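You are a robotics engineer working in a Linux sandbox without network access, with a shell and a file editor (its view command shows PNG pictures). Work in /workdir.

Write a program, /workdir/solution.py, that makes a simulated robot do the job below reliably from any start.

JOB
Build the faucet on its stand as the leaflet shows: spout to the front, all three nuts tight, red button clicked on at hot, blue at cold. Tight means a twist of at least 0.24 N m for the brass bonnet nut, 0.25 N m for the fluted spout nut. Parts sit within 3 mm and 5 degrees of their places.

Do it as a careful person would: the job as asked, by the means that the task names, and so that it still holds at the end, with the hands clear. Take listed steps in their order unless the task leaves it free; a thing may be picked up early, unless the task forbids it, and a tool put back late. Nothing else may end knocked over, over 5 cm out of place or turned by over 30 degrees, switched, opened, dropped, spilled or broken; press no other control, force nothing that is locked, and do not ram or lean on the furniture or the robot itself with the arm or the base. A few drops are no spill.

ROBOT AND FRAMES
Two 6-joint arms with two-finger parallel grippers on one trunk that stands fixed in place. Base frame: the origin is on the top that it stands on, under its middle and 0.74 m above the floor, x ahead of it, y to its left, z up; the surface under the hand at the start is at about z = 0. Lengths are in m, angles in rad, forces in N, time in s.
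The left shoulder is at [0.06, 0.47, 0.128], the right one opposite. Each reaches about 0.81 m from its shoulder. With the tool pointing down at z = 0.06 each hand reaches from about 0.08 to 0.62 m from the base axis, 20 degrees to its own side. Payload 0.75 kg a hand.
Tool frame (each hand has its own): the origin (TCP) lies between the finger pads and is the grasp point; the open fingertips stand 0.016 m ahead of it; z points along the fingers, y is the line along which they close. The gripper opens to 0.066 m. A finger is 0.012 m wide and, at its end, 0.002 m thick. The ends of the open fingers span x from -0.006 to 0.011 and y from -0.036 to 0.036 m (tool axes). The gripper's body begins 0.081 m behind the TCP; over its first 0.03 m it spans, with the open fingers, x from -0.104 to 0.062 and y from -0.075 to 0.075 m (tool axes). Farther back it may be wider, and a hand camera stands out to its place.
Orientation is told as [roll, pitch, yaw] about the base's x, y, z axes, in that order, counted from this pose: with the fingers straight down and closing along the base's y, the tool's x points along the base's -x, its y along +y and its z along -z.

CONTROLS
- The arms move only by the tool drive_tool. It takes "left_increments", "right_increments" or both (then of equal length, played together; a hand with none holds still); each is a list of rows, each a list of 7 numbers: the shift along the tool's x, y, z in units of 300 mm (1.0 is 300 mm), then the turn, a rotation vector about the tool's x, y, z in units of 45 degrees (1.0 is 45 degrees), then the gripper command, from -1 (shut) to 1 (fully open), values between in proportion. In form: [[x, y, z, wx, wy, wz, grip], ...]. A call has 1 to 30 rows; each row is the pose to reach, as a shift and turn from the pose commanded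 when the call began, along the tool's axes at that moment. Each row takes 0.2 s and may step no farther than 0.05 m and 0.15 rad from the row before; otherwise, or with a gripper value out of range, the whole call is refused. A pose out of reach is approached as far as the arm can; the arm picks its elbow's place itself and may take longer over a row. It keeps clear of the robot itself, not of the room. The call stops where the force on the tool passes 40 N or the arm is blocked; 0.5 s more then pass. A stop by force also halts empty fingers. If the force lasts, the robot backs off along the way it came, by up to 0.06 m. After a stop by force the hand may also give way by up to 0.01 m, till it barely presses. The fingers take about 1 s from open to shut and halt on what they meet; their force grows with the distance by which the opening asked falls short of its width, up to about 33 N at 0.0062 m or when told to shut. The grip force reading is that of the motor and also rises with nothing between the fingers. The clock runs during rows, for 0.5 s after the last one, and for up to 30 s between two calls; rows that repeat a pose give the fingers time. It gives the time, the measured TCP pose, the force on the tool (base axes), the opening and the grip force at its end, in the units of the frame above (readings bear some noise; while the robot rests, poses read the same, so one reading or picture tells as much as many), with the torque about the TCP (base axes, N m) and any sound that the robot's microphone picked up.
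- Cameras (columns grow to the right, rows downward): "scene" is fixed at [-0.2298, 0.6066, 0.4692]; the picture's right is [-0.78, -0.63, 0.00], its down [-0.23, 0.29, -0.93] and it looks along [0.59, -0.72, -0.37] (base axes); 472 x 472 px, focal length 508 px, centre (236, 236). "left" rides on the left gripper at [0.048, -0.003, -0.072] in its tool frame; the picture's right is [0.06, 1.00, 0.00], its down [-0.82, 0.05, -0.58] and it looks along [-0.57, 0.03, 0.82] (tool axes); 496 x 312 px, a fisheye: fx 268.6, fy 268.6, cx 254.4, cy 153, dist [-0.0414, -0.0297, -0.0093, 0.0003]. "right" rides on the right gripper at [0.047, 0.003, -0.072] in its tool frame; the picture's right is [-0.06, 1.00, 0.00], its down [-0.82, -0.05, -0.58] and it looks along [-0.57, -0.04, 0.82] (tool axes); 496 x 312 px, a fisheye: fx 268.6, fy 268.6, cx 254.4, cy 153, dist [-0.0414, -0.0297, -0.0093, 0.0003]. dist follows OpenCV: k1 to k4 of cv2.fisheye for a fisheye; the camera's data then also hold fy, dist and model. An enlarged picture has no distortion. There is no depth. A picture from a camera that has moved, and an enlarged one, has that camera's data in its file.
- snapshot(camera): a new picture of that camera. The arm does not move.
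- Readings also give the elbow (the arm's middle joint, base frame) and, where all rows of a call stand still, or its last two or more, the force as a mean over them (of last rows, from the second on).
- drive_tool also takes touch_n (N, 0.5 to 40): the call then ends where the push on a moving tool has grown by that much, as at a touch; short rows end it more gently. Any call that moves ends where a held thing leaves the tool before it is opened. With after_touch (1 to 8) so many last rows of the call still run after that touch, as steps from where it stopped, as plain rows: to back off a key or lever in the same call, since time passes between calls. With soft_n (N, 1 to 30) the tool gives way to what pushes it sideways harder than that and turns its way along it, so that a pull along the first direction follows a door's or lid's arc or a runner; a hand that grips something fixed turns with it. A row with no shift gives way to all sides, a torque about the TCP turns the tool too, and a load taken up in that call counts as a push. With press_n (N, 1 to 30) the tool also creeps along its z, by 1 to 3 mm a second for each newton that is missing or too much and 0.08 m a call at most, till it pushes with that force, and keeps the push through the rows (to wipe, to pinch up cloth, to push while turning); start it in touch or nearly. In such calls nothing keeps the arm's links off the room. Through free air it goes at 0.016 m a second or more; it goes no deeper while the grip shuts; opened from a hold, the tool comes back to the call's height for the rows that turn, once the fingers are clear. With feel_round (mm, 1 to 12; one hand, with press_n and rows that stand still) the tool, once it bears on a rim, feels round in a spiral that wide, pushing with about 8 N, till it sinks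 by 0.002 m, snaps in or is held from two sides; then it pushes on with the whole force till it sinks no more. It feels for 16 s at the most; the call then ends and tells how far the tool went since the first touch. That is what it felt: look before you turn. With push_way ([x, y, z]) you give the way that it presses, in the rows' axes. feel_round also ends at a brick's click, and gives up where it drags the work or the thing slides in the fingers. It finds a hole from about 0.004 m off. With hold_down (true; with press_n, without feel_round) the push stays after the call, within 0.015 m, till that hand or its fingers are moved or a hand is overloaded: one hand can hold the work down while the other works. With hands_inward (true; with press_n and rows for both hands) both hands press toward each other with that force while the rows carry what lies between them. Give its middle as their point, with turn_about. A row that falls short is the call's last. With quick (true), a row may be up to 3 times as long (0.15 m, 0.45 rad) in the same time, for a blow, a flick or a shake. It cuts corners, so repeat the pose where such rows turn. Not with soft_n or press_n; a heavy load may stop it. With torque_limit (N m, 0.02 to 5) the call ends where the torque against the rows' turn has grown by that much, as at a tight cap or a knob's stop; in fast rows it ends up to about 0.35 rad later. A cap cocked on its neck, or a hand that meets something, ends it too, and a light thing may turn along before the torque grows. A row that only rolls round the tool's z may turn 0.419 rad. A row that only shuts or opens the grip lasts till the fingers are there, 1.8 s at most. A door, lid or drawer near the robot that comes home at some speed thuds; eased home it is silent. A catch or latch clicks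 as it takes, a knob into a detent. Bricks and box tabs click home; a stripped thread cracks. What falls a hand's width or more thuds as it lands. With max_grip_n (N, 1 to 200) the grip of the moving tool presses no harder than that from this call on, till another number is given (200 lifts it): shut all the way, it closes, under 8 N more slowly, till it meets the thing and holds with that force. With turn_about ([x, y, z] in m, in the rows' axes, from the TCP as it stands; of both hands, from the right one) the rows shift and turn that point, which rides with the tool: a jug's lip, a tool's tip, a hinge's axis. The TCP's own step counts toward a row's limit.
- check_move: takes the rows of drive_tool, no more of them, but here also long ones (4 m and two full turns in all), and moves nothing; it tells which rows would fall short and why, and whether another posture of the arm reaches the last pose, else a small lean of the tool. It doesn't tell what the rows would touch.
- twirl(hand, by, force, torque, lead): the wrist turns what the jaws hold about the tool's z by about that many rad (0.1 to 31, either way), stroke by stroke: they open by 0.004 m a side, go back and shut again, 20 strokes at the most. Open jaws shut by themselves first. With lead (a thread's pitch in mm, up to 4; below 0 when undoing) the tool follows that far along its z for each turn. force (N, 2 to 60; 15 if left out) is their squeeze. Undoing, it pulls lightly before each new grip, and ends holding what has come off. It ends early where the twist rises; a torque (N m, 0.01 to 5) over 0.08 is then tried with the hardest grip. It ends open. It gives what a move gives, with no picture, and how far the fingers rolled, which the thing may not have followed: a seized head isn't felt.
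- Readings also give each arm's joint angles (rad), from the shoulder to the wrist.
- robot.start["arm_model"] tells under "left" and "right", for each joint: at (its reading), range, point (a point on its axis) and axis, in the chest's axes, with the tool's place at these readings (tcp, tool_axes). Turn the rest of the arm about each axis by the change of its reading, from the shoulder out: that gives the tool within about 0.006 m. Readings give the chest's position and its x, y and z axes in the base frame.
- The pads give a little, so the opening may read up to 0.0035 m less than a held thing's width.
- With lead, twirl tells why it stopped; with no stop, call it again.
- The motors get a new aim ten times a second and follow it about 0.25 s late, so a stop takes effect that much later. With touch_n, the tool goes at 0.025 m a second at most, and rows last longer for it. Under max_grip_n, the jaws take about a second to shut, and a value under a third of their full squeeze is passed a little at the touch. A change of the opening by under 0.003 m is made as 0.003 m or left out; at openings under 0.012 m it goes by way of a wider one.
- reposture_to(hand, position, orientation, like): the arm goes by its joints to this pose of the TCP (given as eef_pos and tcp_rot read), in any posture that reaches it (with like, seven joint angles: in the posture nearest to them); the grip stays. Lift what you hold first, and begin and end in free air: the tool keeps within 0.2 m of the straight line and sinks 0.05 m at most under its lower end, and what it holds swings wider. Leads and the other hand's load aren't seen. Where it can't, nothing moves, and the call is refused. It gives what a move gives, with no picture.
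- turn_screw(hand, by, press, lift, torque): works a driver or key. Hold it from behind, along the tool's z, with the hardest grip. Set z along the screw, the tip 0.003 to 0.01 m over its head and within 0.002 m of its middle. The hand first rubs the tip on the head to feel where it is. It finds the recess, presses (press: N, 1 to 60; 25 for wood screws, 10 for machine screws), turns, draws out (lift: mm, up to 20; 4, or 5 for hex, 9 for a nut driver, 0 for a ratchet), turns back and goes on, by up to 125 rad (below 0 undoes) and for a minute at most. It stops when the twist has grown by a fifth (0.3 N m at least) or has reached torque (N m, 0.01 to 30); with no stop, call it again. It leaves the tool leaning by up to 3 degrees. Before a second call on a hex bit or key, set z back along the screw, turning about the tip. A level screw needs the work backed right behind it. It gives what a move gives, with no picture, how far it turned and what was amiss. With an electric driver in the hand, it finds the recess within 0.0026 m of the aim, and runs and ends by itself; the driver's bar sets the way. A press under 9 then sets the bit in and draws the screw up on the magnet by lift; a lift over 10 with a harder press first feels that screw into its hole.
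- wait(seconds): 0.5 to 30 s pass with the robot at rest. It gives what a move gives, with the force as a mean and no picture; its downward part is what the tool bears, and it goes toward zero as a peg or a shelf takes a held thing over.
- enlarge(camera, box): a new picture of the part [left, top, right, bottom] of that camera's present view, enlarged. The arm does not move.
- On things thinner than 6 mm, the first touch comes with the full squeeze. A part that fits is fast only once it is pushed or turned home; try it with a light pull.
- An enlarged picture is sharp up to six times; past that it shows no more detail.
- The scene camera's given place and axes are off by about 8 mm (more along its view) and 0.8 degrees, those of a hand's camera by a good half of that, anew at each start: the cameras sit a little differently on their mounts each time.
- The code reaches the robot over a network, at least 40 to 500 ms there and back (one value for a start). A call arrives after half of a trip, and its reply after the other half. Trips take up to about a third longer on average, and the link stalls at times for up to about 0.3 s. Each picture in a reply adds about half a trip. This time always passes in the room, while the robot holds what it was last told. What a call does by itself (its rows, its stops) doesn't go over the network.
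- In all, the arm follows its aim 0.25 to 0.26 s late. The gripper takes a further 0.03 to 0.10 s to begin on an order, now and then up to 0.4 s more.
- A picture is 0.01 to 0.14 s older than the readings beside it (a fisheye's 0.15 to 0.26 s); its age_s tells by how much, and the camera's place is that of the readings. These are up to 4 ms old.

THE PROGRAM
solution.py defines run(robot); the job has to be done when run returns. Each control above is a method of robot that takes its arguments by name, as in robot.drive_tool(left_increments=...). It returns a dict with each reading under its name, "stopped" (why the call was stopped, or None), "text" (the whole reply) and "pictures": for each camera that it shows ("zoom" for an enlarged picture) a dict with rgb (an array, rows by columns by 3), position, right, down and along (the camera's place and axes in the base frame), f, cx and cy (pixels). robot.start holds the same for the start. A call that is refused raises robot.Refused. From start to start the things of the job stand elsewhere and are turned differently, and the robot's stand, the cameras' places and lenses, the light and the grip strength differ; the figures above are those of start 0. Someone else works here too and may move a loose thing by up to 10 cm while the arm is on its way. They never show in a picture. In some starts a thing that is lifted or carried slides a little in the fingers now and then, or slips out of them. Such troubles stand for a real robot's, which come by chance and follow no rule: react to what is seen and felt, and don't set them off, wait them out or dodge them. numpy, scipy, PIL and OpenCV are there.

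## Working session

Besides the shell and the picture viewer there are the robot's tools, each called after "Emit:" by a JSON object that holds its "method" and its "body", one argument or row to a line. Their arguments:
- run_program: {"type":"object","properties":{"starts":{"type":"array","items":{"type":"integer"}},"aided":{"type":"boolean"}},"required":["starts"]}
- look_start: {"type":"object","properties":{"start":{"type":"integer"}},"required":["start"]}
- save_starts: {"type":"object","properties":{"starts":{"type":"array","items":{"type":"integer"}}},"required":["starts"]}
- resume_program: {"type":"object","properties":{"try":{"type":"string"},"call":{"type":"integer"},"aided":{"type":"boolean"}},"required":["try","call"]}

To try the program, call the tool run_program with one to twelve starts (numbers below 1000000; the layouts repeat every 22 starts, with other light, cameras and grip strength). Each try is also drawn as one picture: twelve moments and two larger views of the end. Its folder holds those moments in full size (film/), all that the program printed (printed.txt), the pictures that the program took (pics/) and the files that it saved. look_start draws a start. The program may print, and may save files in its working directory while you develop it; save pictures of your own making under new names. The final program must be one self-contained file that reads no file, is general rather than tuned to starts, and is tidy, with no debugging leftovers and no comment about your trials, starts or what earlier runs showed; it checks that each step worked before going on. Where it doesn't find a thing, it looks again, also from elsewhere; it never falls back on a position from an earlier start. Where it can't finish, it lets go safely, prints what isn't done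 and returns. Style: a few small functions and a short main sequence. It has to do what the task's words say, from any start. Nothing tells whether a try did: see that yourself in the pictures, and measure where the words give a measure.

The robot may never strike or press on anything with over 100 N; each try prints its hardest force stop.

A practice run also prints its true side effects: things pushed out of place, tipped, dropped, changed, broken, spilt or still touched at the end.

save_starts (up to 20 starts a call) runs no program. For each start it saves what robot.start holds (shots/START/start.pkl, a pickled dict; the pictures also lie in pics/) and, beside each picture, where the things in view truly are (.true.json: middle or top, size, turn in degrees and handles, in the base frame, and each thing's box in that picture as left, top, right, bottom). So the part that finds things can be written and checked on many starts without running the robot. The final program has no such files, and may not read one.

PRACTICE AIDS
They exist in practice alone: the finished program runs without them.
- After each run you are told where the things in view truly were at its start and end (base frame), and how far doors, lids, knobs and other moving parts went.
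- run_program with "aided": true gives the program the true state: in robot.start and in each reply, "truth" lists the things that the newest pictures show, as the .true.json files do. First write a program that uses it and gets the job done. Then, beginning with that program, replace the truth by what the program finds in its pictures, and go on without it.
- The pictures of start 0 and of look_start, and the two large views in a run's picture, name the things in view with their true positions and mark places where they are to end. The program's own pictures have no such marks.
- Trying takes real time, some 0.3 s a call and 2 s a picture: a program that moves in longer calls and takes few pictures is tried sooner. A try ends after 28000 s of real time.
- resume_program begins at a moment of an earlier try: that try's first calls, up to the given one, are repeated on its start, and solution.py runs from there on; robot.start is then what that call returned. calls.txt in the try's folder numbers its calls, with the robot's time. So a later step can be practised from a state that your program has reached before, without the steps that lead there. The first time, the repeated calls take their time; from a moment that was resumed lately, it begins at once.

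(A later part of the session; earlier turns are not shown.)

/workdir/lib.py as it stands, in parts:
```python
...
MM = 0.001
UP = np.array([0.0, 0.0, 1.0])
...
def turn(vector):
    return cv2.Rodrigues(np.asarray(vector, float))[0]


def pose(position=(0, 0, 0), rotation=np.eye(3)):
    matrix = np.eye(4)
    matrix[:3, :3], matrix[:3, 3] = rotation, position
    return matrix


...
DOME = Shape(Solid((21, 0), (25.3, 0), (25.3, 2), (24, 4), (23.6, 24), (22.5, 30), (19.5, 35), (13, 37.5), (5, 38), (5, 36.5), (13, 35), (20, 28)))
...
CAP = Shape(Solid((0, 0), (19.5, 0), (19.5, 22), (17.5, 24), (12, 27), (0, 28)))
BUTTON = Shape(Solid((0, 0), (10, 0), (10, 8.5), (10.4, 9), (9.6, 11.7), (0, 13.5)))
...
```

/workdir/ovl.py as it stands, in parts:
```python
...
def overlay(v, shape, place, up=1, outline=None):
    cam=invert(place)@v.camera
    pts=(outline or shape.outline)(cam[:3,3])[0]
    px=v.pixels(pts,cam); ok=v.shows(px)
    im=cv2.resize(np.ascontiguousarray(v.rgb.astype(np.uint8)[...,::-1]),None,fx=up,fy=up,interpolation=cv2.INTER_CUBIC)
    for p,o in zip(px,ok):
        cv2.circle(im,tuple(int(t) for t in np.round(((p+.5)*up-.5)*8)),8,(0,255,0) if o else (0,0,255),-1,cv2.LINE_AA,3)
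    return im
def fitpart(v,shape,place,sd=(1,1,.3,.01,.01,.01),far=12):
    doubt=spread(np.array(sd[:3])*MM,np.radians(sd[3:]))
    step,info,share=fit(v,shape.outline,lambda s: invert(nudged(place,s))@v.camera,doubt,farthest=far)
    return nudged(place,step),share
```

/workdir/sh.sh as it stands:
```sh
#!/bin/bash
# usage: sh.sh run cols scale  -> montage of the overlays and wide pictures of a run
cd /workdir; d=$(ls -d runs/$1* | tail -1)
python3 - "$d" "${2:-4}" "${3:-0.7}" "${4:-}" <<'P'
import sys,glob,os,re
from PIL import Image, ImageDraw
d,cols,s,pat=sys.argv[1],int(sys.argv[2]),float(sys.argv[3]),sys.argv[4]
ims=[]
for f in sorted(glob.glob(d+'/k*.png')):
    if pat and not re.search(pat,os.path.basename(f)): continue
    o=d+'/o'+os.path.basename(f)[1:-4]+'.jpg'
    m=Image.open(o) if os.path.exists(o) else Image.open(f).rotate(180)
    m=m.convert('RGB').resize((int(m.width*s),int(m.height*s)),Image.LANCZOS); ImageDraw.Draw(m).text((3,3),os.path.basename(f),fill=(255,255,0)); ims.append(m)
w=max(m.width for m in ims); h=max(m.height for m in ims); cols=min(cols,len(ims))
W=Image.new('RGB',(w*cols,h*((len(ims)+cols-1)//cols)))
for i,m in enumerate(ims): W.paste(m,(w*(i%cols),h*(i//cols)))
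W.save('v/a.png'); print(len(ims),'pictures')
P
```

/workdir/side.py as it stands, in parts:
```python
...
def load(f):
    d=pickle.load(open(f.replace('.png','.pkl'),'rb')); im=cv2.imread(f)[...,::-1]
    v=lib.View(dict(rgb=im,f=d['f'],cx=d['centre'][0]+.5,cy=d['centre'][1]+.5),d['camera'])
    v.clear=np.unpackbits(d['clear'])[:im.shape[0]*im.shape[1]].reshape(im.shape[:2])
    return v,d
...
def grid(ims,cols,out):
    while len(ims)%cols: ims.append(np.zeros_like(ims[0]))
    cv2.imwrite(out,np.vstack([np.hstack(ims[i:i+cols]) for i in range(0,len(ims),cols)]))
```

```bash
cd /workdir; cat src/c_hand.py
```

```text
# ---------------------------------------------------------------- the arms

JOINTS = [0, 1, 3, 4, 5, 6]
OPEN = 66 * MM
TIP = 16 * MM
STIFFNESS = np.array([200, 200, 320, 90, 70, 14.0])
PLAY = np.array([3, 17, 6.8, 2.5, 3, 3.3]) / 1000
# One finger, from its pad's face outward (tool axes): as two convex pieces, and the edge of its tip.
FINGER = np.array([[[-3.8, -0.4, 16.8], [7.6, -0.4, 16.8], [-3.8, 2.8, 16.8], [7.6, 2.8, 16.8],
                    [-11, -0.4, -25], [19, -0.4, -25], [-11, 22, -25], [19, 22, -25]],
                   [[-11, 2, -20], [19, 2, -20], [-11, 22, -20], [19, 22, -20],
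                    [-14, 2, -58], [19, 2, -58], [-14, 50, -50], [19, 50, -45]]]) * MM
FINGERTIP = np.array([[7, 0, 16.3], [-3.2, 0, 16.3], [-6.7, 0, -5]]) * MM


class Chain:
    """An arm's kinematics as the motors tell them, in the base frame."""

    def __init__(self, start, side):
        model, chest = start['arm_model'][side], pose(start['chest position'], np.array(start['chest axes']).T)
        self.zero, self.range = np.array(model['at'])[JOINTS], np.array(model['range'])[JOINTS]
        self.points = placed(chest, np.array(model['point'])[JOINTS])
        self.axes = unit(np.array(model['axis'])[JOINTS] @ chest[:3, :3].T)
        self.tool = chest @ pose(model['tcp'], Rotation.from_matrix(np.array(model['tool_axes']).T).as_matrix())

    def forward(self, angles):
        """The tool's pose and the Jacobian."""
        moved, points, axes = np.eye(4), [], []
        for point, axis, angle in zip(self.points, self.axes, angles - self.zero):
            points.append(placed(moved, point))
            axes.append(moved[:3, :3] @ axis)
            rotation = turn(axis * angle)
            moved = moved @ pose(point - rotation @ point, rotation)
        tool = moved @ self.tool
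        return tool, np.vstack([np.cross(axes, tool[:3, 3] - np.array(points)).T, np.transpose(axes)])

    def inverse(self, goal, angles, forward=None):
        """Joint angles for a pose, or None where it is out of reach."""
        for _ in range(40):
            tool, jacobian = (forward or self.forward)(angles)
            miss = gap(tool, goal)
            if abs(miss).max() < 2e-5:
                return angles
            step = np.linalg.solve(jacobian.T @ jacobian + 1e-6 * np.eye(6), jacobian.T @ miss)
            angles = np.clip(angles + step * min(1, 0.4 / abs(step).max()), *self.range.T)
        return None


class Hand:
    """An arm with its gripper and camera. It works in the kit's frame and learns its own errors.

    The errors are: joint offsets (0-5), sag (6-7), the camera's mount (8-13), the base's place (14-17)
    and a rest (18-23) that holds only near where it was seen.
    """

    REST = np.array([0.7, 0.7, 0.7, 2, 2, 1.5]) * MM

    def __init__(self, robot, side):
        self.robot, self.side, self.chain = robot, side, Chain(robot.start, side)
        self.seat = self.mount = invert(self.chain.tool) @ camera_pose(robot.start['pictures'][side])
        self.lens = robot.start['pictures'][side]
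        self.kit = np.eye(4)
        self.errors = np.zeros(24)
        self.doubt = spread(0.03, 0.015, 0.015, 0.05, 0.02, 0.05, 0.03, 0.03, [0.004] * 3, [0.006] * 3,
                            0.03, 0.03, 0.002, 0.08, self.REST)
        self.angles = self.order = self.chain.zero
        self.bias, self.lessons = np.zeros(6), 0
        self.opening = OPEN
        self.note(robot.start)

    # ---- where the hand is

    def camera(self, errors=None, angles=None):
        errors, angles = self.errors if errors is None else errors, self.angles if angles is None else angles
        forearm = 0.3 * np.cos(angles[1] + angles[2] - 1.37)
        sag = np.array([0, errors[6] * (0.306 * np.sin(angles[1] + 0.196) + forearm - 0.45), errors[7] * (forearm - 0.3), 0, 0, 0])
        tool = pose(errors[14:17], turn(errors[17] * UP)) @ invert(self.kit) @ self.chain.forward(angles + errors[:6] + sag)[0]
        return nudged(tool, errors[18:]) @ nudged(self.mount, errors[8:14])

    def true_forward(self, angles):
        axes = turn(self.errors[17] * UP) @ self.kit[:3, :3].T
        return self.camera(angles=angles) @ invert(self.seat), np.kron(np.eye(2), axes) @ self.chain.forward(angles)[1]

    @property
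    def tool(self):
        return self.true_forward(self.angles)[0]

    def angles_for(self, goal, near=None):
        return self.chain.inverse(goal, self.angles if near is None else near, self.true_forward)

    def note(self, reply):
        """Takes in the readings of a reply."""
        self.reply, side = reply, self.side
        self.width, self.force = reply[side + '_width'], np.array(reply[side + '_wrist_force'])
        rotation = Rotation.from_euler('xyz', reply[side + '_tcp_rot']).as_matrix() @ pointing(0)
        self.arrive(pose(reply[side + '_eef_pos'], rotation), np.array(reply[side + '_joint angles'])[JOINTS])

    def arrive(self, tool, near):
        """Follows the hand to a read pose; the farther it went, the less of the local rest holds."""
        angles = self.chain.inverse(tool, near)
        angles = near if angles is None else angles
        keep = np.ones(24)
        keep[18:] = np.exp(-np.linalg.norm((angles - self.angles) * [1, 1, 0.6, 1, 0.6, 0.3]) / 0.6)
        self.errors = self.errors * keep
        self.doubt = self.doubt * np.outer(keep, keep) + np.diag(np.r_[np.zeros(18), self.REST ** 2] * (1 - keep ** 2))
        self.angles = angles

    # ---- seeing

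    def fingers(self):
        """The fingers' pieces in the camera's frame."""
        to_camera = invert(self.seat)
        return [placed(to_camera, (piece + [0, self.width / 2, 0]) * [1, sign, 1]) for piece in FINGER for sign in (1, -1)]

    def picture(self, box):
        picture = self.robot.enlarge(camera=self.side, box=[float(edge) for edge in box])['pictures']['zoom']
        return View(picture, self.camera(), self.fingers())

    def close_up(self, point, radius):
        """An enlarged picture of a ball round the point."""
        camera, lens = self.camera(), self.lens
        local = (point - camera[:3, 3]) @ camera[:3, :3]
        matrix = np.array([[lens['f'], 0, lens['cx']], [0, lens['fy'], lens['cy']], [0, 0, 1]])
        middle = cv2.fisheye.projectPoints(local[None, None], np.zeros(3), np.zeros(3), matrix, np.array(lens['dist']))[0][0, 0]
        half, size = lens['f'] * radius / np.linalg.norm(local), np.array(lens['rgb'].shape[1::-1])
        middle = np.clip(middle, 5, size - 5)
        return self.picture([*np.maximum(middle - half, 0), *np.minimum(middle + half, size)])

    def locate(self, view=None):
        """Finds where the hand truly is from the kit's edges in a wide picture, which it returns."""
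        view = view or self.picture([60, 0, 450, 220])
        _, jacobian = slopes(lambda more: gap(view.camera, self.camera(self.errors + more)), 24)
        for widening in (1, 9, 50):
            rest = spread([0.2 * MM] * 3, [0.001] * 3) * widening
            doubt = jacobian @ self.doubt @ jacobian.T * widening + rest
            step, information, view.share = fit(view, kit_outline, lambda more: nudged(view.camera, more), doubt)
            if view.share > 0.4:
                break
        else:
            return view
        self.doubt[18:, 18:] += rest
        doubt = jacobian @ self.doubt @ jacobian.T
        gain = self.doubt @ jacobian.T @ np.linalg.inv(doubt)
        self.doubt = self.doubt - gain @ (doubt - np.linalg.inv(np.linalg.inv(doubt) + information)) @ gain.T
        view.camera, self.innov = nudged(view.camera, step), step
        for _ in range(3):
            self.errors = self.errors + gain @ gap(self.camera(), view.camera)
        return view

    def find_fingertips(self):
        """Finds how the camera sits from where it sees the open fingertips; tells whether it saw them well."""
        view, guess = self.picture([120, 20, 390, 290]), nudged(self.mount, self.errors[8:14])
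        view.clear[3:-3, 3:-3] = 1
        tips = [(FINGERTIP[::sign] + [0, self.width / 2, 0]) * [1, sign, 1] for sign in (1, -1)]
        outline = joined([(points, along, -0.6) for tip in tips for points, along in segments(tip, 0.5 * MM)])
        step, _, view.share = fit(view, lambda eye: outline, lambda more: nudged(guess, more), spread([2.5 * MM] * 3, 0.001, 0.001, 0.007))
        self.innov = step
        if view.share > 0.75:
            self.seat = nudged(guess, step)
        return view

    # ---- moving

    def send(self, orders, **options):
        """Drives through joint orders; tells whether nothing stopped it."""
        queue = []
        for before, order in zip([self.order, *orders], orders):
            step = gap(self.chain.forward(before)[0], self.chain.forward(order)[0])
            count = int(max(np.linalg.norm(step[:3]) / 0.044, np.linalg.norm(step[3:]) / 0.14)) + 1
            queue += [before + (order - before) * (k + 1) / count for k in range(count)]
        for first in range(0, len(queue), 30):
            start, batch = invert(self.chain.forward(self.order)[0]), queue[first:first + 30]
            steps = [gap(np.eye(4), start @ self.chain.forward(order)[0]) for order in batch]
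            rows = [[*map(float, step / ([0.3] * 3 + [np.pi / 4] * 3)), 2 * self.opening / OPEN - 1] for step in steps]
            self.note(self.robot.drive_tool(**{self.side + '_increments': rows}, **options))
            self.order = batch[-1]
            if self.reply['stopped']:
                self.order, self.lessons = self.angles, 0
                return False
        return True

    def lead(self, angles, way=np.zeros(6), press=0):
        """How far the order has to run ahead of joints that turn that way while the hand presses down."""
        lever = self.chain.forward(angles)[1][2]
        lead = self.bias + way * PLAY - press * lever / STIFFNESS
        lead[1] += (lever[1] + 0.4) * (0.035 - 0.027 * way[1]) - 0.0057
        return lead

    def follow(self, path, press=None, way=np.zeros(6), **options):
        """Goes through joint angles. In free air (no press) it learns from how far it ends off."""
        orders, last = [], self.angles
        for angles in path:
            turning = abs(angles - last) > 5e-4
            way, last = np.where(turning, np.sign(angles - last), way), np.where(turning, angles, last)
            orders.append(np.clip(last + self.lead(last, way, press or 0), *self.chain.range.T))
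        done = self.send([(self.order + orders[0]) / 2, *orders, orders[-1]], **options)
        if done and press is None:
            self.lessons += 1
            jacobian, gain = self.chain.forward(last)[1], np.maximum([0.25, 0.25, 0.6, 0.5, 0.5, 0.3], 1 / self.lessons)
            self.bias = self.bias + np.linalg.solve(jacobian, gain * (jacobian @ (last - self.angles)))
        return done

    def path(self, goals, pace):
        """Joint angles along straight lines through the poses."""
        start, path = self.tool, [self.angles]
        for goal in goals:
            step = gap(start, goal)
            count = int(max(np.linalg.norm(step[:3]) / pace, np.linalg.norm(step[3:]) / 0.11)) + 1
            for k in range(count):
                path.append(self.angles_for(nudged(start, step * (k + 1) / count), path[-1]))
                if path[-1] is None:
                    raise Trouble('a place is out of reach')
            start = goal
        return path[1:]

    def move(self, *goals, pace=30 * MM, **options):
        return self.follow(self.path(goals, pace), **options)

    def jaws(self, opening, force=200):
        self.opening = opening
        return self.send([self.order], max_grip_n=force)
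```

```bash
cd /workdir; cat dev.py ex.py; cat side.py ovl.py
```

```text
# ---- development aids
import pickle, time
np.set_printoptions(precision=2, suppress=True, linewidth=200)
_LOG = open('dev.log', 'w') if __name__ != 'lib' else None
def log(*a):
    print(*a, file=_LOG, flush=True)
_N = [0]
def keep(view, tag, **kw):
    _N[0] += 1
    name = 'k%03d_%s' % (_N[0], tag)
    cv2.imwrite(name + '.png', view.rgb[..., ::-1].astype(np.uint8))
    pickle.dump(dict(f=view.f, centre=view.centre, camera=view.camera, clear=np.packbits(view.clear), **kw), open(name + '.pkl', 'wb'))
    return name
def mm(step):
    return np.r_[step[:3] * 1000, np.degrees(step[3:])]

class Spy:
    """Counts calls, logs texts."""
    def __init__(self, robot, n=0):
        self._r, self.n, self.start, self.Refused, self.truth = robot, n, robot.start, robot.Refused, robot.start.get('truth')
    def __getattr__(self, name):
        f = getattr(self._r, name)
        def call(**kw):
            r = f(**kw); self.n += 1
            if r.get('truth'): self.truth = r['truth']
            extra = [l for l in r['text'].split('\n') if not l.startswith(('time', 'left_', 'right_', 'chest', 'truth', 'stops so far', 'left joints allow', 'right joints allow')) and name != 'enlarge']
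            if extra: log('   #%d %s:' % (self.n, name), ' | '.join(extra)[:500])
            return r
        return call
def checkpoint(robot, tag, *hands, **kw):
    state = [{k: (v.__dict__ if k == 'chain' else v) for k, v in h.__dict__.items() if k != 'robot'} for h in hands]
    pickle.dump((robot.n, state, kw), open('cp_%s.pkl' % tag, 'wb')); log('CHECKPOINT', tag, robot.n)
def restore(robot, path):
    n, state, kw = pickle.load(open('/workdir/runs/' + path, 'rb')); robot = Spy(robot, n); hands = []
    for d in state:
        h = Hand.__new__(Hand); h.__dict__.update(d); h.robot = robot; h.chain = Chain.__new__(Chain); h.chain.__dict__.update(d['chain']); hands.append(h)
    return (robot, *hands, kw)
def draw(view, shape, place):
    cam = invert(place) @ view.camera
    px = view.pixels(shape.outline(cam[:3, 3])[0], cam)
    im = np.ascontiguousarray(view.rgb.astype(np.uint8)[..., ::-1])
    for p in px[view.shows(px)]: cv2.circle(im, tuple(int(t) for t in np.round(p * 8)), 8, (0, 255, 0), -1, cv2.LINE_AA, 3)
    return im
def keep_fit(view, tag, shape, place, **kw):
    name = keep(view, tag, place=place, **kw); cv2.imwrite('o' + name[1:] + '.jpg', draw(view, shape, place)[::-1, ::-1])
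def true_near(robot, name, P):
    K = np.array([0.289 + (0.1 if [t for t in robot.start.get('truth', []) + (robot.truth or []) if 'gasket' in t['name'] and t['centre'][0] > 0.34 and t['centre'][2] < 0.03] else 0), -0.08, 0])
    best = None
    for t in robot.truth or []:
        c = np.array(t['centre']) - K
        if name in t['name'] and (best is None or np.linalg.norm(c - P) < np.linalg.norm(best[0] - P)): best = (c, t)
    return None if best is None else (name, (best[0] * 1000).round(1), 'z', best[1]['foot_top_z'], 'yaw', best[1]['yaw'], 'tilt', best[1]['tilt'])
P = lambda x, y, z, yaw=0: pose(np.array([x, y, z]) * MM, turn(yaw * UP))
def lattice(reach, step, *axes):
    ticks = np.arange(-round(reach / step), round(reach / step) + 1) * step
    return np.stack(np.meshgrid(*[ticks] * len(axes)), -1).reshape(-1, len(axes)) @ np.array(axes, float)

def calibrate(robot):
    L, R = Hand(robot, 'left'), Hand(robot, 'right')
    L.move(pose([0.22, 0.33, 0.27], pointing(-0.5)))
    R.move(pose([0.33, -0.15, 0.28], pointing(0)))
    v = R.picture([20, 0, 490, 200])
    L.kit = R.kit = find_kit(v)
    for h, sg in ((R, -1), (L, 1)):
        if h is L:
            L.errors[14:18] = R.errors[14:18]
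        for y, z, yaw, lean in ((0.15, 0.22, 0, 0), (0.15, 0.22, 0.7, 0), (0.28, 0.2, 1.5, 0), (0.25, 0.16, -0.5, 0), (0.2, 0.15, 0.3, 0.35), (0.25, 0.14, 1.0, 0.3), (0.22, 0.14, 0, 0)):
            if h is L: y = max(y, 0.22)
            h.move(pose([0.0, sg * y, z], pointing(-sg * yaw, lean)))
            v = h.locate()
            log(h.side, 'share %.2f' % v.share, 'innov', mm(h.innov), 'cam', mm(h.errors[8:14]))
        for y, z, yaw, lean in ((0.28, 0.14, 0.5, 0), (0.25, 0.16, -0.5, 0)):
            h.move(pose([0.0, sg * y, z], pointing(-sg * yaw, lean)))
            v = h.find_fingertips()
            log('tips share %.2f' % v.share, mm(h.innov), 'seat', mm(gap(h.mount, h.seat)))
        h.move(pose([-0.05, sg * 0.35, 0.27], pointing(-sg * 0.5)))
    return L, R

def snap(view, shape, place, shifts, doubt):
    pts, along, _ = shape.outline(placed(invert(place), view.eye))
    pts, along = placed(place, pts), along @ place[:3, :3].T
    px = view.f * np.linalg.norm(shifts[1] - shifts[0]) / np.linalg.norm(place[:3, 3] - view.eye)
    score = view.agreement(pts, along, shifts, max(0.5, round(px) / 2))
    start = np.r_[shifts[score.argmax()], 0, 0, 0]
    step, info, share = fit(view, shape.outline, lambda s: invert(nudged(place, s)) @ view.camera, doubt, start, farthest=2 * px + 2)
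    return nudged(place, step), share, score.max()

def pick(h, tag, shape, place, width, low, yaw, lean=0, shut=0, radius=0.03, x=2 * MM, spare=14 * MM):
    rot = pointing(yaw, lean)
    top = max(s.profile[:, 1].max() for s in shape.solids[:1])
    def grasp(place): return pose(place[:3, 3] + UP * (low + 5 * MM * np.sin(abs(lean))) - rot @ [x, 0, TIP], rot)
    hover = raised(grasp(place), top - low + 0.012)
    h.opening = OPEN
    h.move(pose([*h.tool[:2, 3], 0.18], h.tool[:3, :3]), pose([*hover[:2, 3], 0.17], rot), hover)
    h.locate()
    v = h.close_up(place[:3, 3] + UP * top / 2, radius)
    p2, share, score = snap(v, shape, place, lattice(6 * MM, 0.5 * MM, [1, 0, 0], [0, 1, 0]), spread(4 * MM, 4 * MM, 0.03 * MM, 0.002, 0.002, 0.002))
    keep_fit(v, tag + '_pre', shape, p2)
    log(tag, 'at', p2[:3, 3] * 1000, 'share %.2f score %.2f' % (share, score))
    h.opening = min(OPEN, width + spare)
    goal = grasp(p2)
    h.move(raised(goal, top - low + 0.004), pace=4 * MM)
    h.move(goal, pace=4 * MM)
    log('  grasp miss', mm(gap(h.tool, goal)))
    before = h.tool
    h.jaws(shut); h.send([h.order] * 3)
    log('  shut: width', h.width, 'grip', h.reply[h.side + '_grasp_force'], 'moved', mm(gap(before, h.tool)))
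    grip = invert(h.tool) @ p2
    log('  grip', grip[:3, 3] * 1000); grip[1, 3] = 0
    h.move(raised(h.tool, 0.02), pace=5 * MM, press=0)
    h.move(raised(h.tool, 0.03))
    in_hand(h, tag, shape, grip, radius)
    return grip

def in_hand(h, tag, shape, grip, radius=0.03, reach=3 * MM):
    top = max(s.profile[:, 1].max() for s in shape.solids[:1])
    v = h.close_up(placed(h.tool @ grip, UP * top * 0.7), radius)
    v.camera = h.seat
    g2, share, score = snap(v, shape, grip, lattice(reach, 0.4 * MM, [1, 0, 0], [0, 0, 1]), spread(2 * MM, 0.4 * MM, 2 * MM, 0.005, 0.03, 0.005))
    keep_fit(v, tag + '_held', shape, g2, width=h.width)
    log('  held', mm(gap(grip, g2)), 'share %.2f score %.2f' % (share, score), 'width', h.width)
    return g2

def over(h, tag, shape, grip, seat, entry, yaw, radius=0.03, off=(0, 0), high=0.17):
    g0 = h.tool @ grip
    rot = turn((yaw - np.arctan2(-h.tool[1, 0], -h.tool[0, 0])) * UP) @ g0[:3, :3]
    rot = turn(np.arctan2(rot[1, 0], rot[0, 0]) * UP)
    tgt = lambda z: pose([seat[0] + off[0], seat[1] + off[1], z], rot) @ invert(grip)
    h.move(raised(h.tool, high - 0.025 - g0[2, 3]), tgt(max(high - 0.025, entry + 0.012)), tgt(entry + 0.012))
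    h.locate()
    h.move(tgt(entry + 0.003), pace=3 * MM)
    log('  over', mm(gap(h.tool, tgt(entry + 0.003))))
    return tgt(entry + 0.003)

def say(h, grip, tag):
    p = h.tool @ grip
    log('  %s part' % tag, p[:3, 3] * 1000, 'tilt', np.degrees(p[:2, 2]), 'F', h.force, 'w', h.width, h.reply['stopped'] or '')

def down(h):
    return np.clip(2 * np.linalg.solve(h.true_forward(h.angles)[1], [0, 0, -1, 0, 0, 0]), -1, 1)

def sink(h, grip, aim, most, step=3 * MM, force=0, until=0):
    while force <= most:
        z = h.tool[2, 3]
        a = h.angles_for(pose([*aim[:2, 3], z - step], aim[:3, :3]))
        ok = h.send([(h.order + (o := a + h.lead(a, down(h), force))) / 2, o])
        say(h, grip, 'F %2d' % force)
        if not ok or (h.tool @ grip)[2, 3] < until or h.force[2] > 34: break
        went = z - h.tool[2, 3]
        force = max(0, force + 4 * (went < step / 2) - 2 * (went > 1.5 * step))

def wiggle(h, grip, aim, radius, press=5):
    z = h.tool[2, 3] - 1 * MM
    goals = [pose([aim[0, 3] + r * np.cos(t), aim[1, 3] + r * np.sin(t), z], aim[:3, :3]) for t, r in zip(np.arange(12) * np.pi / 4, np.r_[np.linspace(0.5, 1, 2), np.ones(8), 0.5, 0] * radius)]
    h.follow([h.angles_for(g) for g in goals], press, down(h))
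    say(h, grip, 'wiggle %.1f' % (radius * 1000))

def insert(h, grip, aim, entry, most, step=3 * MM):
    for radius in (0, 1.2, 2.2, 3.2):
        if radius: wiggle(h, grip, aim, radius * MM)
        sink(h, grip, aim, 4, step, until=entry - 2.5 * MM)
        if (h.tool @ grip)[2, 3] < entry - 1.5 * MM: break
    sink(h, grip, aim, most, step)

def let_go(h, tag, shape, grip, opening, name=None):
    p = h.tool @ grip
    h.follow([h.angles], 0)
    h.jaws(opening)
    h.move(raised(h.tool, 0.015), pace=5 * MM, press=0); h.opening = OPEN
    h.move(raised(h.tool, max(0.02, 0.155 - h.tool[2, 3])))
    h.locate()
    top = max(s.profile[:, 1].max() for s in shape.solids[:1])
    v = h.close_up(p[:3, 3] + UP * top / 2, 0.04)
    p2, share, score = snap(v, shape, p, lattice(3 * MM, 0.75 * MM, [1, 0, 0], [0, 1, 0], [0, 0, 1]), spread(2 * MM, 2 * MM, 3 * MM, 0.02, 0.02, 0.02))
    keep_fit(v, tag + '_set', shape, p2)
    log(tag, 'set', p2[:3, 3] * 1000, 'share %.2f' % share, true_near(h.robot, name or tag, p[:3, 3]))

def stem(h, y, yaw):
    h.opening = OPEN
    h.move(raised(h.tool, 0.17 - h.tool[2, 3]), pose([0, y, 0.17], pointing(yaw)), pose([0, y, 0.155], pointing(yaw)))
    h.locate()
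    v = h.close_up(np.array([0, y, 0.112]), 0.02)
    p, share, score = snap(v, STEM, pose([0, y, 0.102]), lattice(4 * MM, 0.3 * MM, [1, 0, 0], [0, 1, 0]), spread(3 * MM, 3 * MM, 0.1 * MM, 0.02, 0.02, 0.001))
    keep_fit(v, 'stem', STEM, p)
    tip = placed(p, 0.02 * UP)
    log('stem tip', tip * 1000, 'share %.2f' % share, np.degrees(p[:2, 2]))
    return tip

def about(centre, angle, tool):
    return pose([*centre, 0], turn(angle * UP)) @ pose([-centre[0], -centre[1], 0]) @ tool

def spin(h, centre, angle, press, steps=6, limit=0.04):
    t0 = h.tool
    for k in range(1, steps + 1):
        z = h.tool[2, 3]; n = int(abs(angle) / steps / 0.12) + 1
        path = []
        for j in range(1, n + 1):
            t = about(centre, angle * (k - 1 + j / n) / steps, t0); t[2, 3] = z - 0.2 * MM * j / n
            path.append(h.angles_for(t))
        ok = h.follow(path, press)
        behind = path[-1][5] - h.angles[5]
        if behind > 0.014 or k == steps or not ok: log('  spin %4.0f' % np.degrees(angle * k / steps), h.tool[:3, 3] * 1000, 'F', h.force, 'Mz', h.reply[h.side + '_moment'][2], 'behind %.0f' % (behind * 1000), 'q6 %.2f' % h.angles[5], 'w', h.width, '' if ok else h.reply['stopped'])
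        if not ok or behind > limit: return False
    return True

def regrip(h, centre, back, z, wide):
    h.follow([h.angles], 0)
    h.jaws(wide)
    n = int(back / 1.0) + 1
    h.move(*[pose([*centre, z], turn(back * (k + 1) / n * UP) @ level(h.tool[:3, :3])) for k in range(n)])
    b = h.tool
    h.jaws(0); h.send([h.order] * 2)
    if 0: log('  regrip at', b[:3, 3] * 1000, '->', mm(gap(b, h.tool)), 'w', h.width, 'q6 %.2f' % h.angles[5])
def level(rot):
    return pointing(np.arctan2(-rot[1, 0], -rot[0, 0]))
import sys, pickle, numpy as np, cv2
import lib
def load(f):
    d=pickle.load(open(f.replace('.png','.pkl'),'rb')); im=cv2.imread(f)[...,::-1]
    v=lib.View(dict(rgb=im,f=d['f'],cx=d['centre'][0]+.5,cy=d['centre'][1]+.5),d['camera'])
    v.clear=np.unpackbits(d['clear'])[:im.shape[0]*im.shape[1]].reshape(im.shape[:2])
    return v,d
def side(f,half,z0,z1,P=None,size=490):
    v,d=load(f); P=d['P'] if P is None else np.array(P)*1e-3
    out=lib.unit((P-v.eye)*[1,1,0]); right=np.cross(out,lib.UP)
    s=size/max(2*half,z1-z0)
    u=(np.arange(size)-size/2)/s; z=z1-np.arange(size)/s
    pts=P*[1,1,0]+u[None,:,None]*1e-3*right+z[:,None,None]*1e-3*lib.UP
    im=np.ascontiguousarray(v.colours(v.pixels(pts)).astype(np.uint8)[...,::-1]); g=im.copy()
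    for k in range(-100,200,5):
        c=(0,255,255) if k%10==0 else (255,255,255)
        x=int(round(size/2+k*s)); y=int(round((z1-k)*s))
        cv2.line(g,(x,0),(x,size),c,1); cv2.line(g,(0,y),(size,y),c,1)
    im=cv2.addWeighted(im,.7,g,.3,0)
    for k in range(-100,200,10):
        cv2.putText(im,str(k),(2,int((z1-k)*s)-2),0,.4,(0,255,0)); cv2.putText(im,str(k),(int(size/2+k*s)+2,size-4),0,.4,(0,255,0))
    cv2.putText(im,f.split('/')[-1],(200,12),0,.45,(0,255,0))
    return im
def grid(ims,cols,out):
    while len(ims)%cols: ims.append(np.zeros_like(ims[0]))
    cv2.imwrite(out,np.vstack([np.hstack(ims[i:i+cols]) for i in range(0,len(ims),cols)]))
from side import *
from lib import *
def overlay(v, shape, place, up=1, outline=None):
    cam=invert(place)@v.camera
    pts=(outline or shape.outline)(cam[:3,3])[0]
    px=v.pixels(pts,cam); ok=v.shows(px)
    im=cv2.resize(np.ascontiguousarray(v.rgb.astype(np.uint8)[...,::-1]),None,fx=up,fy=up,interpolation=cv2.INTER_CUBIC)
    for p,o in zip(px,ok):
        cv2.circle(im,tuple(int(t) for t in np.round(((p+.5)*up-.5)*8)),8,(0,255,0) if o else (0,0,255),-1,cv2.LINE_AA,3)
    return im
def fitpart(v,shape,place,sd=(1,1,.3,.01,.01,.01),far=12):
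    doubt=spread(np.array(sd[:3])*MM,np.radians(sd[3:]))
    step,info,share=fit(v,shape.outline,lambda s: invert(nudged(place,s))@v.camera,doubt,farthest=far)
    return nudged(place,step),share
```

View /workdir/start0/pics/000_scene.png

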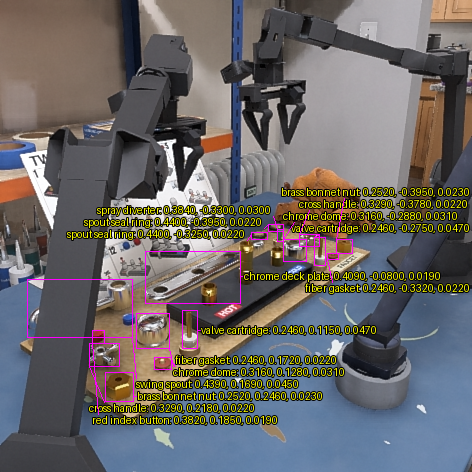

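```bash
cd /workdir; ls runs/044_start0 | head -80; ls runs/045_start0; cat e5.py e6.py; ls shots; cat st.py
```

```text
calls.txt
cp_cal.pkl
dev.log
film
film.png
k001_right_wide.pkl
k001_right_wide.png
k002_right_half.pkl
k002_right_half.png
k003_right_half.pkl
k003_right_half.png
k004_right_wide.pkl
k004_right_wide.png
k005_right_half.pkl
k005_right_half.png
k006_right_half.pkl
k006_right_half.png
k007_right_wide.pkl
k007_right_wide.png
k008_right_half.pkl
k008_right_half.png
k009_right_half.pkl
k009_right_half.png
k010_right_wide.pkl
k010_right_wide.png
k011_right_half.pkl
k011_right_half.png
k012_right_half.pkl
k012_right_half.png
k013_right_wide.pkl
k013_right_wide.png
k014_right_half.pkl
k014_right_half.png
k015_right_half.pkl
k015_right_half.png
k016_right_wide.pkl
k016_right_wide.png
k017_right_half.pkl
k017_right_half.png
k018_right_half.pkl
k018_right_half.png
k019_right_wide.pkl
k019_right_wide.png
k020_right_half.pkl
k020_right_half.png
k021_right_half.pkl
k021_right_half.png
k022_left_wide.pkl
k022_left_wide.png
k023_left_half.pkl
k023_left_half.png
k024_left_half.pkl
k024_left_half.png
k025_left_wide.pkl
k025_left_wide.png
k026_left_half.pkl
k026_left_half.png
k027_left_half.pkl
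k027_left_half.png
k028_left_wide.pkl
k028_left_wide.png
k029_left_half.pkl
k029_left_half.png
k030_left_half.pkl
k030_left_half.png
k031_left_wide.pkl
k031_left_wide.png
k032_left_half.pkl
k032_left_half.png
k033_left_half.pkl
k033_left_half.png
k034_left_wide.pkl
k034_left_wide.png
k035_left_half.pkl
k035_left_half.png
k036_left_half.pkl
k036_left_half.png
k037_left_wide.pkl
k037_left_wide.png
k038_left_half.pkl
calls.txt
dev.log
film
film.png
k001_cap.pkl
k001_cap.png
k002_cap.pkl
k002_cap.png
k003_cap.pkl
k003_cap.png
k004_dome.pkl
k004_dome.png
k005_dome.pkl
k005_dome.png
k006_dome.pkl
k006_dome.png
k007_plate.pkl
k007_plate.png
k008_plate.pkl
k008_plate.png
k009_plate.pkl
k009_plate.png
k010_ring.pkl
k010_ring.png
k011_ring.pkl
k011_ring.png
k012_handle.pkl
k012_handle.png
k013_handle.pkl
k013_handle.png
k014_nut.pkl
k014_nut.png
k015_nut.pkl
k015_nut.png
k016_cart.pkl
k016_cart.png
k017_gasket.pkl
k017_gasket.png
k018_div.pkl
k018_div.png
k019_button.pkl
k019_button.png
k020_button.pkl
k020_button.png
k021_button.pkl
k021_button.png
k022_hub.pkl
k022_hub.png
k023_hub.pkl
k023_hub.png
k024_hub.pkl
k024_hub.png
k025_spout.pkl
k025_spout.png
k026_spout.pkl
k026_spout.png
k027_spout.pkl
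k027_spout.png
k028_nozzle.pkl
k028_nozzle.png
k029_nozzle.pkl
k029_nozzle.png
pics
printed.txt
solution.py

def run(robot):
    robot, L, R, k = restore(robot, '044_start0/cp_cal.pkl')
    def look(h, tag, point, yaw, zen, radius, rng=0.17):
        point = np.array(point) * MM
        lean = max(0, zen - 0.72); rot = pointing(yaw, lean)
        eye = point + rng * np.array([-np.cos(yaw) * np.sin(zen), -np.sin(yaw) * np.sin(zen), np.cos(zen)])
        goal = pose(eye - rot @ h.seat[:3, 3], rot)
        if goal[2, 3] < 0.115:
            return look(h, tag, point / MM, yaw, zen, radius, rng + 0.01)
        try:
            h.move(pose([*h.tool[:2, 3], 0.165], h.tool[:3, :3]), pose([*goal[:2, 3], 0.165], rot), goal)
        except Trouble:
            return log('no', tag, yaw, zen)
        h.locate(); keep(h.close_up(point, radius), tag, P=point); log(tag, rng)
    for tag, p, r, views in (('cap', (110, -180, 26), 0.028, ((0.3, 0.2), (1.0, 1.0), (0.5, 0.7))), ('dome', (27, -208, 31), 0.036, ((0, 0.2), (1.9, 1.0), (2.3, 0.7))),
                             ('plate', (120, -101.6, 19), 0.04, ((0.5, 0.2), (1.1, 1.0), (1.57, 0.6))), ('ring', (151, -245, 20), 0.026, ((0, 0.2), (0.4, 1.0))),
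                             ('handle', (40, -298, 22), 0.036, ((0, 0.2), (0.78, 1.0))), ('nut', (-37, -315, 23), 0.026, ((0.3, 0.2), (1.3, 1.0))),
                             ('cart', (-43, -195, 47), 0.04, ((1.2, 0.9),)), ('gasket', (-43, -252, 20), 0.02, ((0.8, 0.9),)), ('div', (95, -250, 30), 0.025, ((0.9, 0.9),))):
        for yaw, zen in views: look(R, tag, p, yaw, zen, r)
    R.move(raised(R.tool, 0.06), pose([-0.05, -0.35, 0.27], pointing(0.5)))
    for tag, p, r, views in (('button', (93, 265, 19), 0.02, ((0, 0.2), (-0.9, 1.0), (-0.5, 0.7))), ('hub', (148.8, 172, 34), 0.036, ((-0.5, 0.25), (-0.8, 1.0), (-1.2, 0.7))),
                             ('spout', (149, 245, 45), 0.11, ((0, 0.3), (0, 1.0), (-0.3, 0.7))), ('nozzle', (149, 325, 60), 0.04, ((0, 0.3), (0, 1.0)))):
        for yaw, zen in views: look(L, tag, p, yaw, zen, r, 0.24 if tag == 'spout' else 0.17)

def run(robot):
    rng = np.random.default_rng(1); D = []
    L, R = Hand(robot, 'left'), Hand(robot, 'right')
    L.move(pose([0.22, 0.4, 0.27], pointing(-0.5)), free=False)
    R.move(pose([0.22, -0.4, 0.27], pointing(0.5)), free=False)
    for h, sg in ((R, -1), (L, 1)):
        def go(kind, path, rest):
            a0 = h.angles; h.follow(path, rest=rest, free=False)
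            D.append((h.side, kind, a0, np.array(path), h.order.copy(), h.angles.copy(), h.force.copy()))
        for i in range(14):
            for t in range(100):
                g = pose([rng.uniform(0.2, 0.52), sg * rng.uniform(0.05, 0.42), rng.uniform(0.17, 0.22)], pointing(rng.uniform(-1.5, 1.5), rng.choice([0, 0, 0.15])))
                try: p = h.path([raised(g, 0.03), g], 30 * MM); break
                except Trouble: pass
            go('far', p, 1)
            a = p[-1]; up = h.angles_for(raised(g, 0.012)) - a
            for j in range(4):
                s = np.where(abs(up) > 0.006, np.sign(up), rng.choice([-1, 1], 6)); off = s * np.maximum(abs(up), 0.02)
                n = [1, 3][j % 2]
                go('near%d' % n, [a + off] * 2 + [a + off * (1 - (k + 1) / n) for k in range(n)], 1)
            for j in range(3):
                go('down', [h.angles_for(raised(g, -0.004 * (j + 1)))], 1)
        h.move(pose([0.22, sg * 0.4, 0.27], pointing(-sg * 0.5)), free=False)
    pickle.dump(D, open('lag.pkl', 'wb'))
0
1
10
11
12
13
14
15
16
17
18
19
2
20
21
22
23
24
25
26
27
3
4
44
45
5
6
7
8
9
import pickle,numpy as np
from kin import *
from base import rpy
from scipy.optimize import least_squares
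np.set_printoptions(precision=2,suppress=True,linewidth=200)
for run in ('006_start19','006_start9'):
  L=pickle.load(open(f'runs/{run}/log.pkl','rb'));st=L[0]
  for side in ['right','left']:
    K=Kin(st,side);rows=[]
    ps,Rs=np.array(st[side+'_eef_pos']),rpy(*st[side+'_tcp_rot'])
    for d in L[1:]:
        if d.get('side')!=side or 'box' in d: continue
        q=np.array(d[side+'_joint angles'])[J];pm=np.array(d[side+'_eef_pos']);Rm=rpy(*d[side+'_tcp_rot'])
        qm=K.ik(pm,Rm,q);_,_,Jm=K.fk(qm,True)
        rows.append((d['cp'],d['cR'],pm,Rm,Jm,np.array(d[side+'_wrist_force']),np.array(d[side+'_moment']),qm))
    def dev(x):
        E=Rot.from_rotvec(x[3:6]).as_matrix()
        return np.array([np.linalg.solve(Jm,np.r_[ps+x[:3]+E@(cp-ps)-pm,Rot.from_matrix(E@cR@Rm.T).as_rotvec()]) for cp,cR,pm,Rm,Jm,F,M,qm in rows])
    for l in (0.2,):
      T=np.array([r[4].T@np.r_[r[5],r[6]+np.cross(-l*r[3][:,2],r[5])] for r in rows])
      s=least_squares(lambda x:((dev(x)+T*x[6:12]+x[12:18]*[0,1,1,0,1,0])*1000).ravel(),np.r_[np.zeros(6),np.ones(6)*0.01,np.zeros(6)],loss='soft_l1')
      print(run,side,'start rot',st[side+'_tcp_rot'],'off',s.x[:6]*1000,'k',1/s.x[6:12],'bias',s.x[[13,14,16]]*1000,'rms',s.fun.reshape(-1,6).std(0))
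      print('   band',np.percentile(dev(s.x)*1000,[3,97],axis=0).ravel(),'tau',np.percentile(T,[3,97],axis=0).ravel())
```

```bash
cd /workdir; tail -32 runs/044_start13/solution.py; ./sh.sh 044_start13 4 0.75 'wide'
```

```text
    n = int(back / 1.0) + 1
    h.move(*[pose([*centre, z], turn(back * (k + 1) / n * UP) @ level(h.tool[:3, :3])) for k in range(n)])
    b = h.tool
    h.jaws(0); h.send([h.order] * 2)
    if 0: log('  regrip at', b[:3, 3] * 1000, '->', mm(gap(b, h.tool)), 'w', h.width, 'q6 %.2f' % h.angles[5])
def level(rot):
    return pointing(np.arctan2(-rot[1, 0], -rot[0, 0]))

def run(robot):
    robot = Spy(robot); T = list(robot.start.get('truth', []))
    L, R = Hand(robot, 'left'), Hand(robot, 'right')
    L.move(pose([0.22, 0.33, 0.27], pointing(-0.5)))
    R.move(pose([0.33, -0.15, 0.28], pointing(0)))
    v = R.picture([20, 0, 490, 200])
    L.kit = R.kit = find_kit(v)
    for h, sg in ((R, -1), (L, 1)):
        if h is L: L.errors[14:18] = R.errors[14:18]
        for x, y, yaw, lean in ((0, 0.17, 0, 0), (0.03, 0.17, 1.2, 0.2), (0.02, 0.27, 1.57, 0), (0.02, 0.38, 1.57, 0), (0.08, 0.28, 0, 0.1), (-0.02, 0.27, -0.3, 0), (-0.12, 0.24, 0, 0)):
            h.move(pose([x, sg * y, 0.19], pointing(-sg * yaw, lean)))
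            v = h.locate()
            log(h.side, 'share %.2f' % v.share, 'innov', mm(h.innov), v.rgb.shape, v.f)
            keep(v, h.side + '_wide'); T += robot.truth
            for box in ([55, 0, 265, 210], [245, 0, 455, 210]):
                keep(h.picture(box), h.side + '_half'); T += robot.truth
        for y, z, yaw, lean in ((0.28, 0.14, 0.5, 0), (0.25, 0.16, -0.5, 0)):
            h.move(pose([0.0, sg * y, z], pointing(-sg * yaw, lean)))
            v = h.locate(); log(h.side, 'share %.2f' % v.share, 'innov', mm(h.innov))
            v = h.find_fingertips()
            log('tips share %.2f' % v.share, mm(h.innov), 'seat', mm(gap(h.mount, h.seat)))
        h.move(pose([-0.05, sg * 0.35, 0.27], pointing(-sg * 0.5)))
    pickle.dump(T, open('truth.pkl', 'wb'))
    checkpoint(robot, 'cal', L, R)
14 pictures
```

View /workdir/v/a.png

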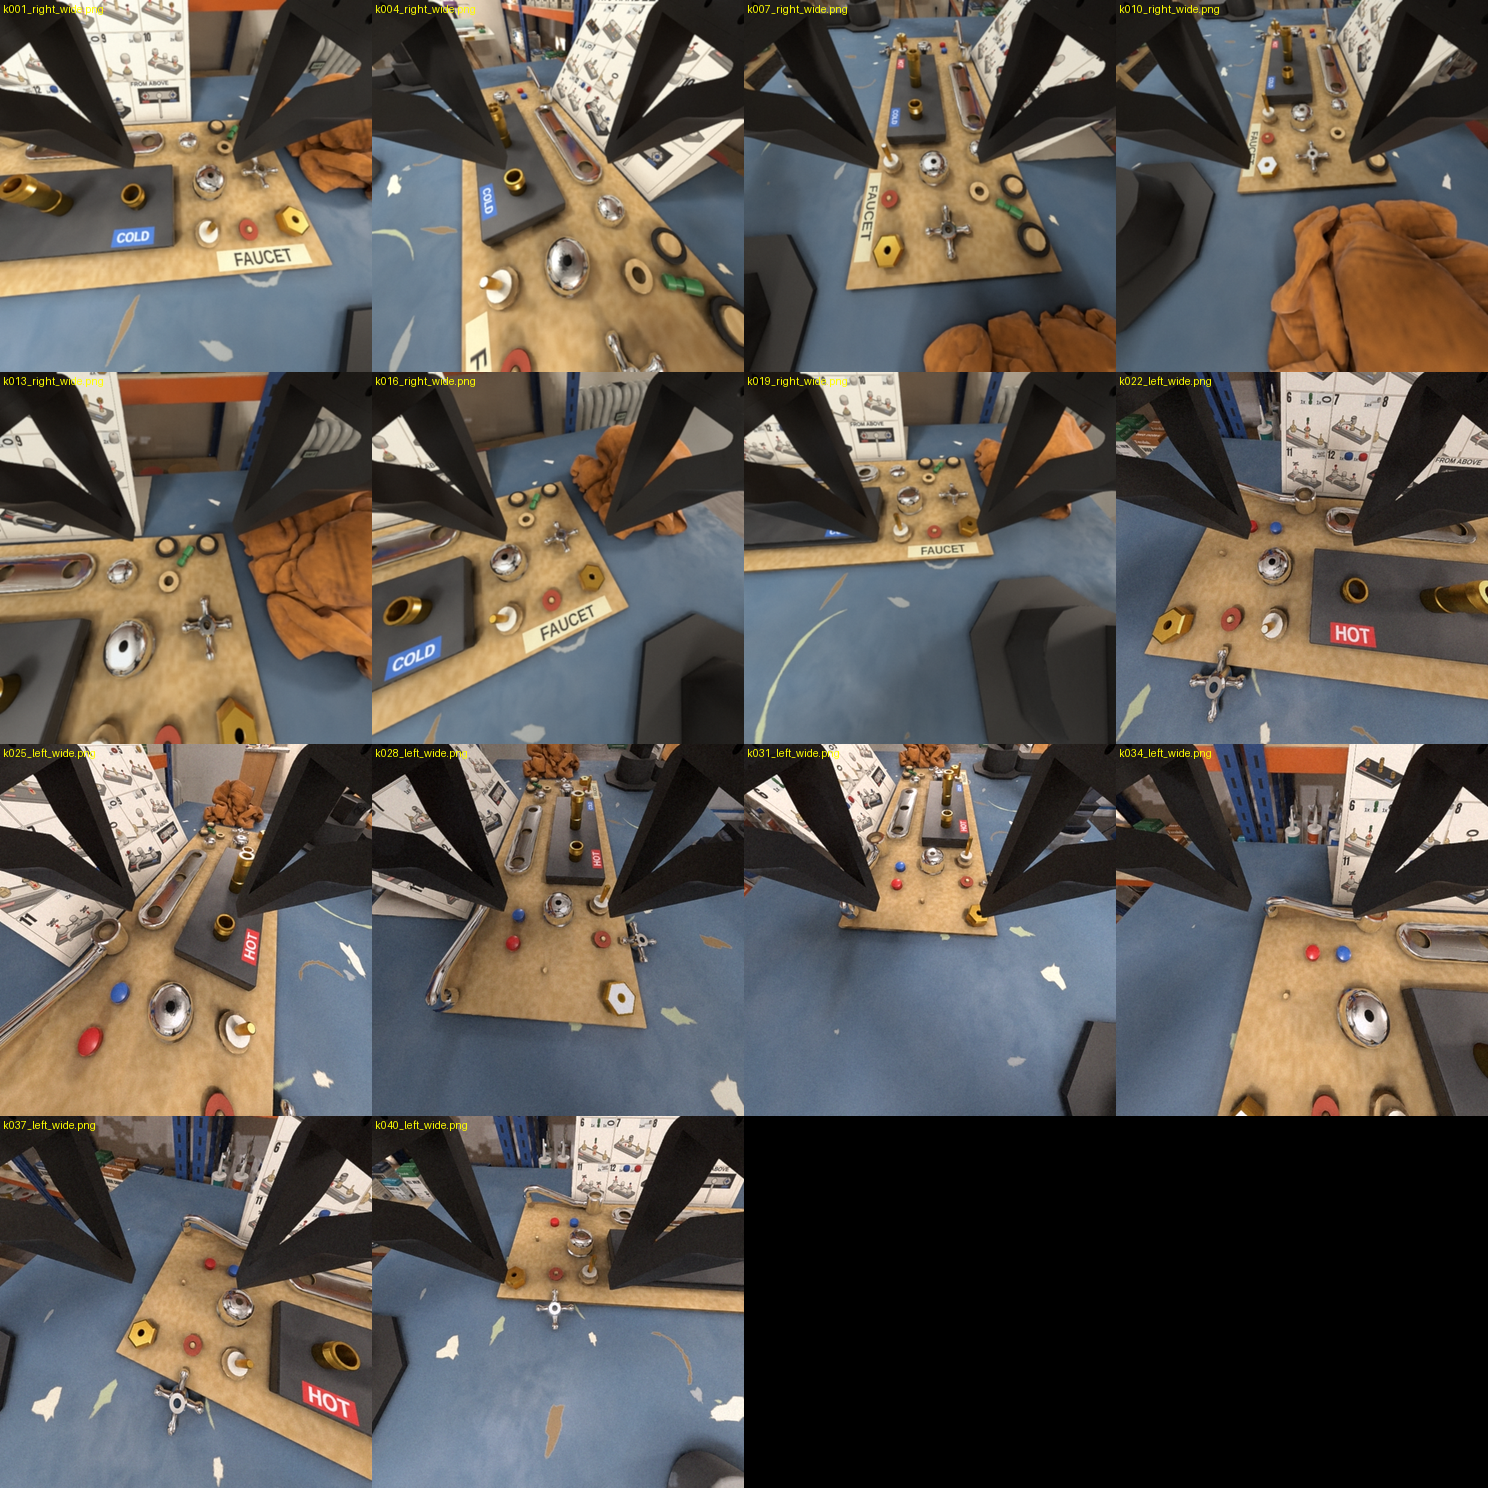

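```bash
cd /workdir; cat src/[a-z]_*.py > lib.py; cat > prof.py <<'E'
from ovl import *
import glob
from scipy.optimize import minimize
def views(pat): return [load(f)[0] for f in sorted(glob.glob('runs/045_start0/k*_%s.png'%pat))]
def show(vs, shape, place, sd=(0.7,0.7,0.05,.01,.01,.01)):
    ims=[]
    for v in vs:
        p,sh=fitpart(v,shape,place,sd,far=10)
        im=overlay(v,shape,p)[::-1,::-1].copy(); cv2.putText(im,'%s %.2f'%(np.round(p[:3,3]*1000,1),sh),(3,14),0,.5,(0,255,255)); ims.append(cv2.resize(im,(496,496)))
    return ims
P=lambda x,y,z,yaw=0: pose(np.array([x,y,z])*MM,turn(yaw*UP))
E
python3 - <<'E'
from prof import *
ims=show(views('cap'),CAP,P(110,-180,12))+show(views('dome'),DOME,P(27,-208,12))+show(views('button'),BUTTON,P(93,265,12))
grid(ims,3,'v/a.png')
E
```

```text
(no output)
```

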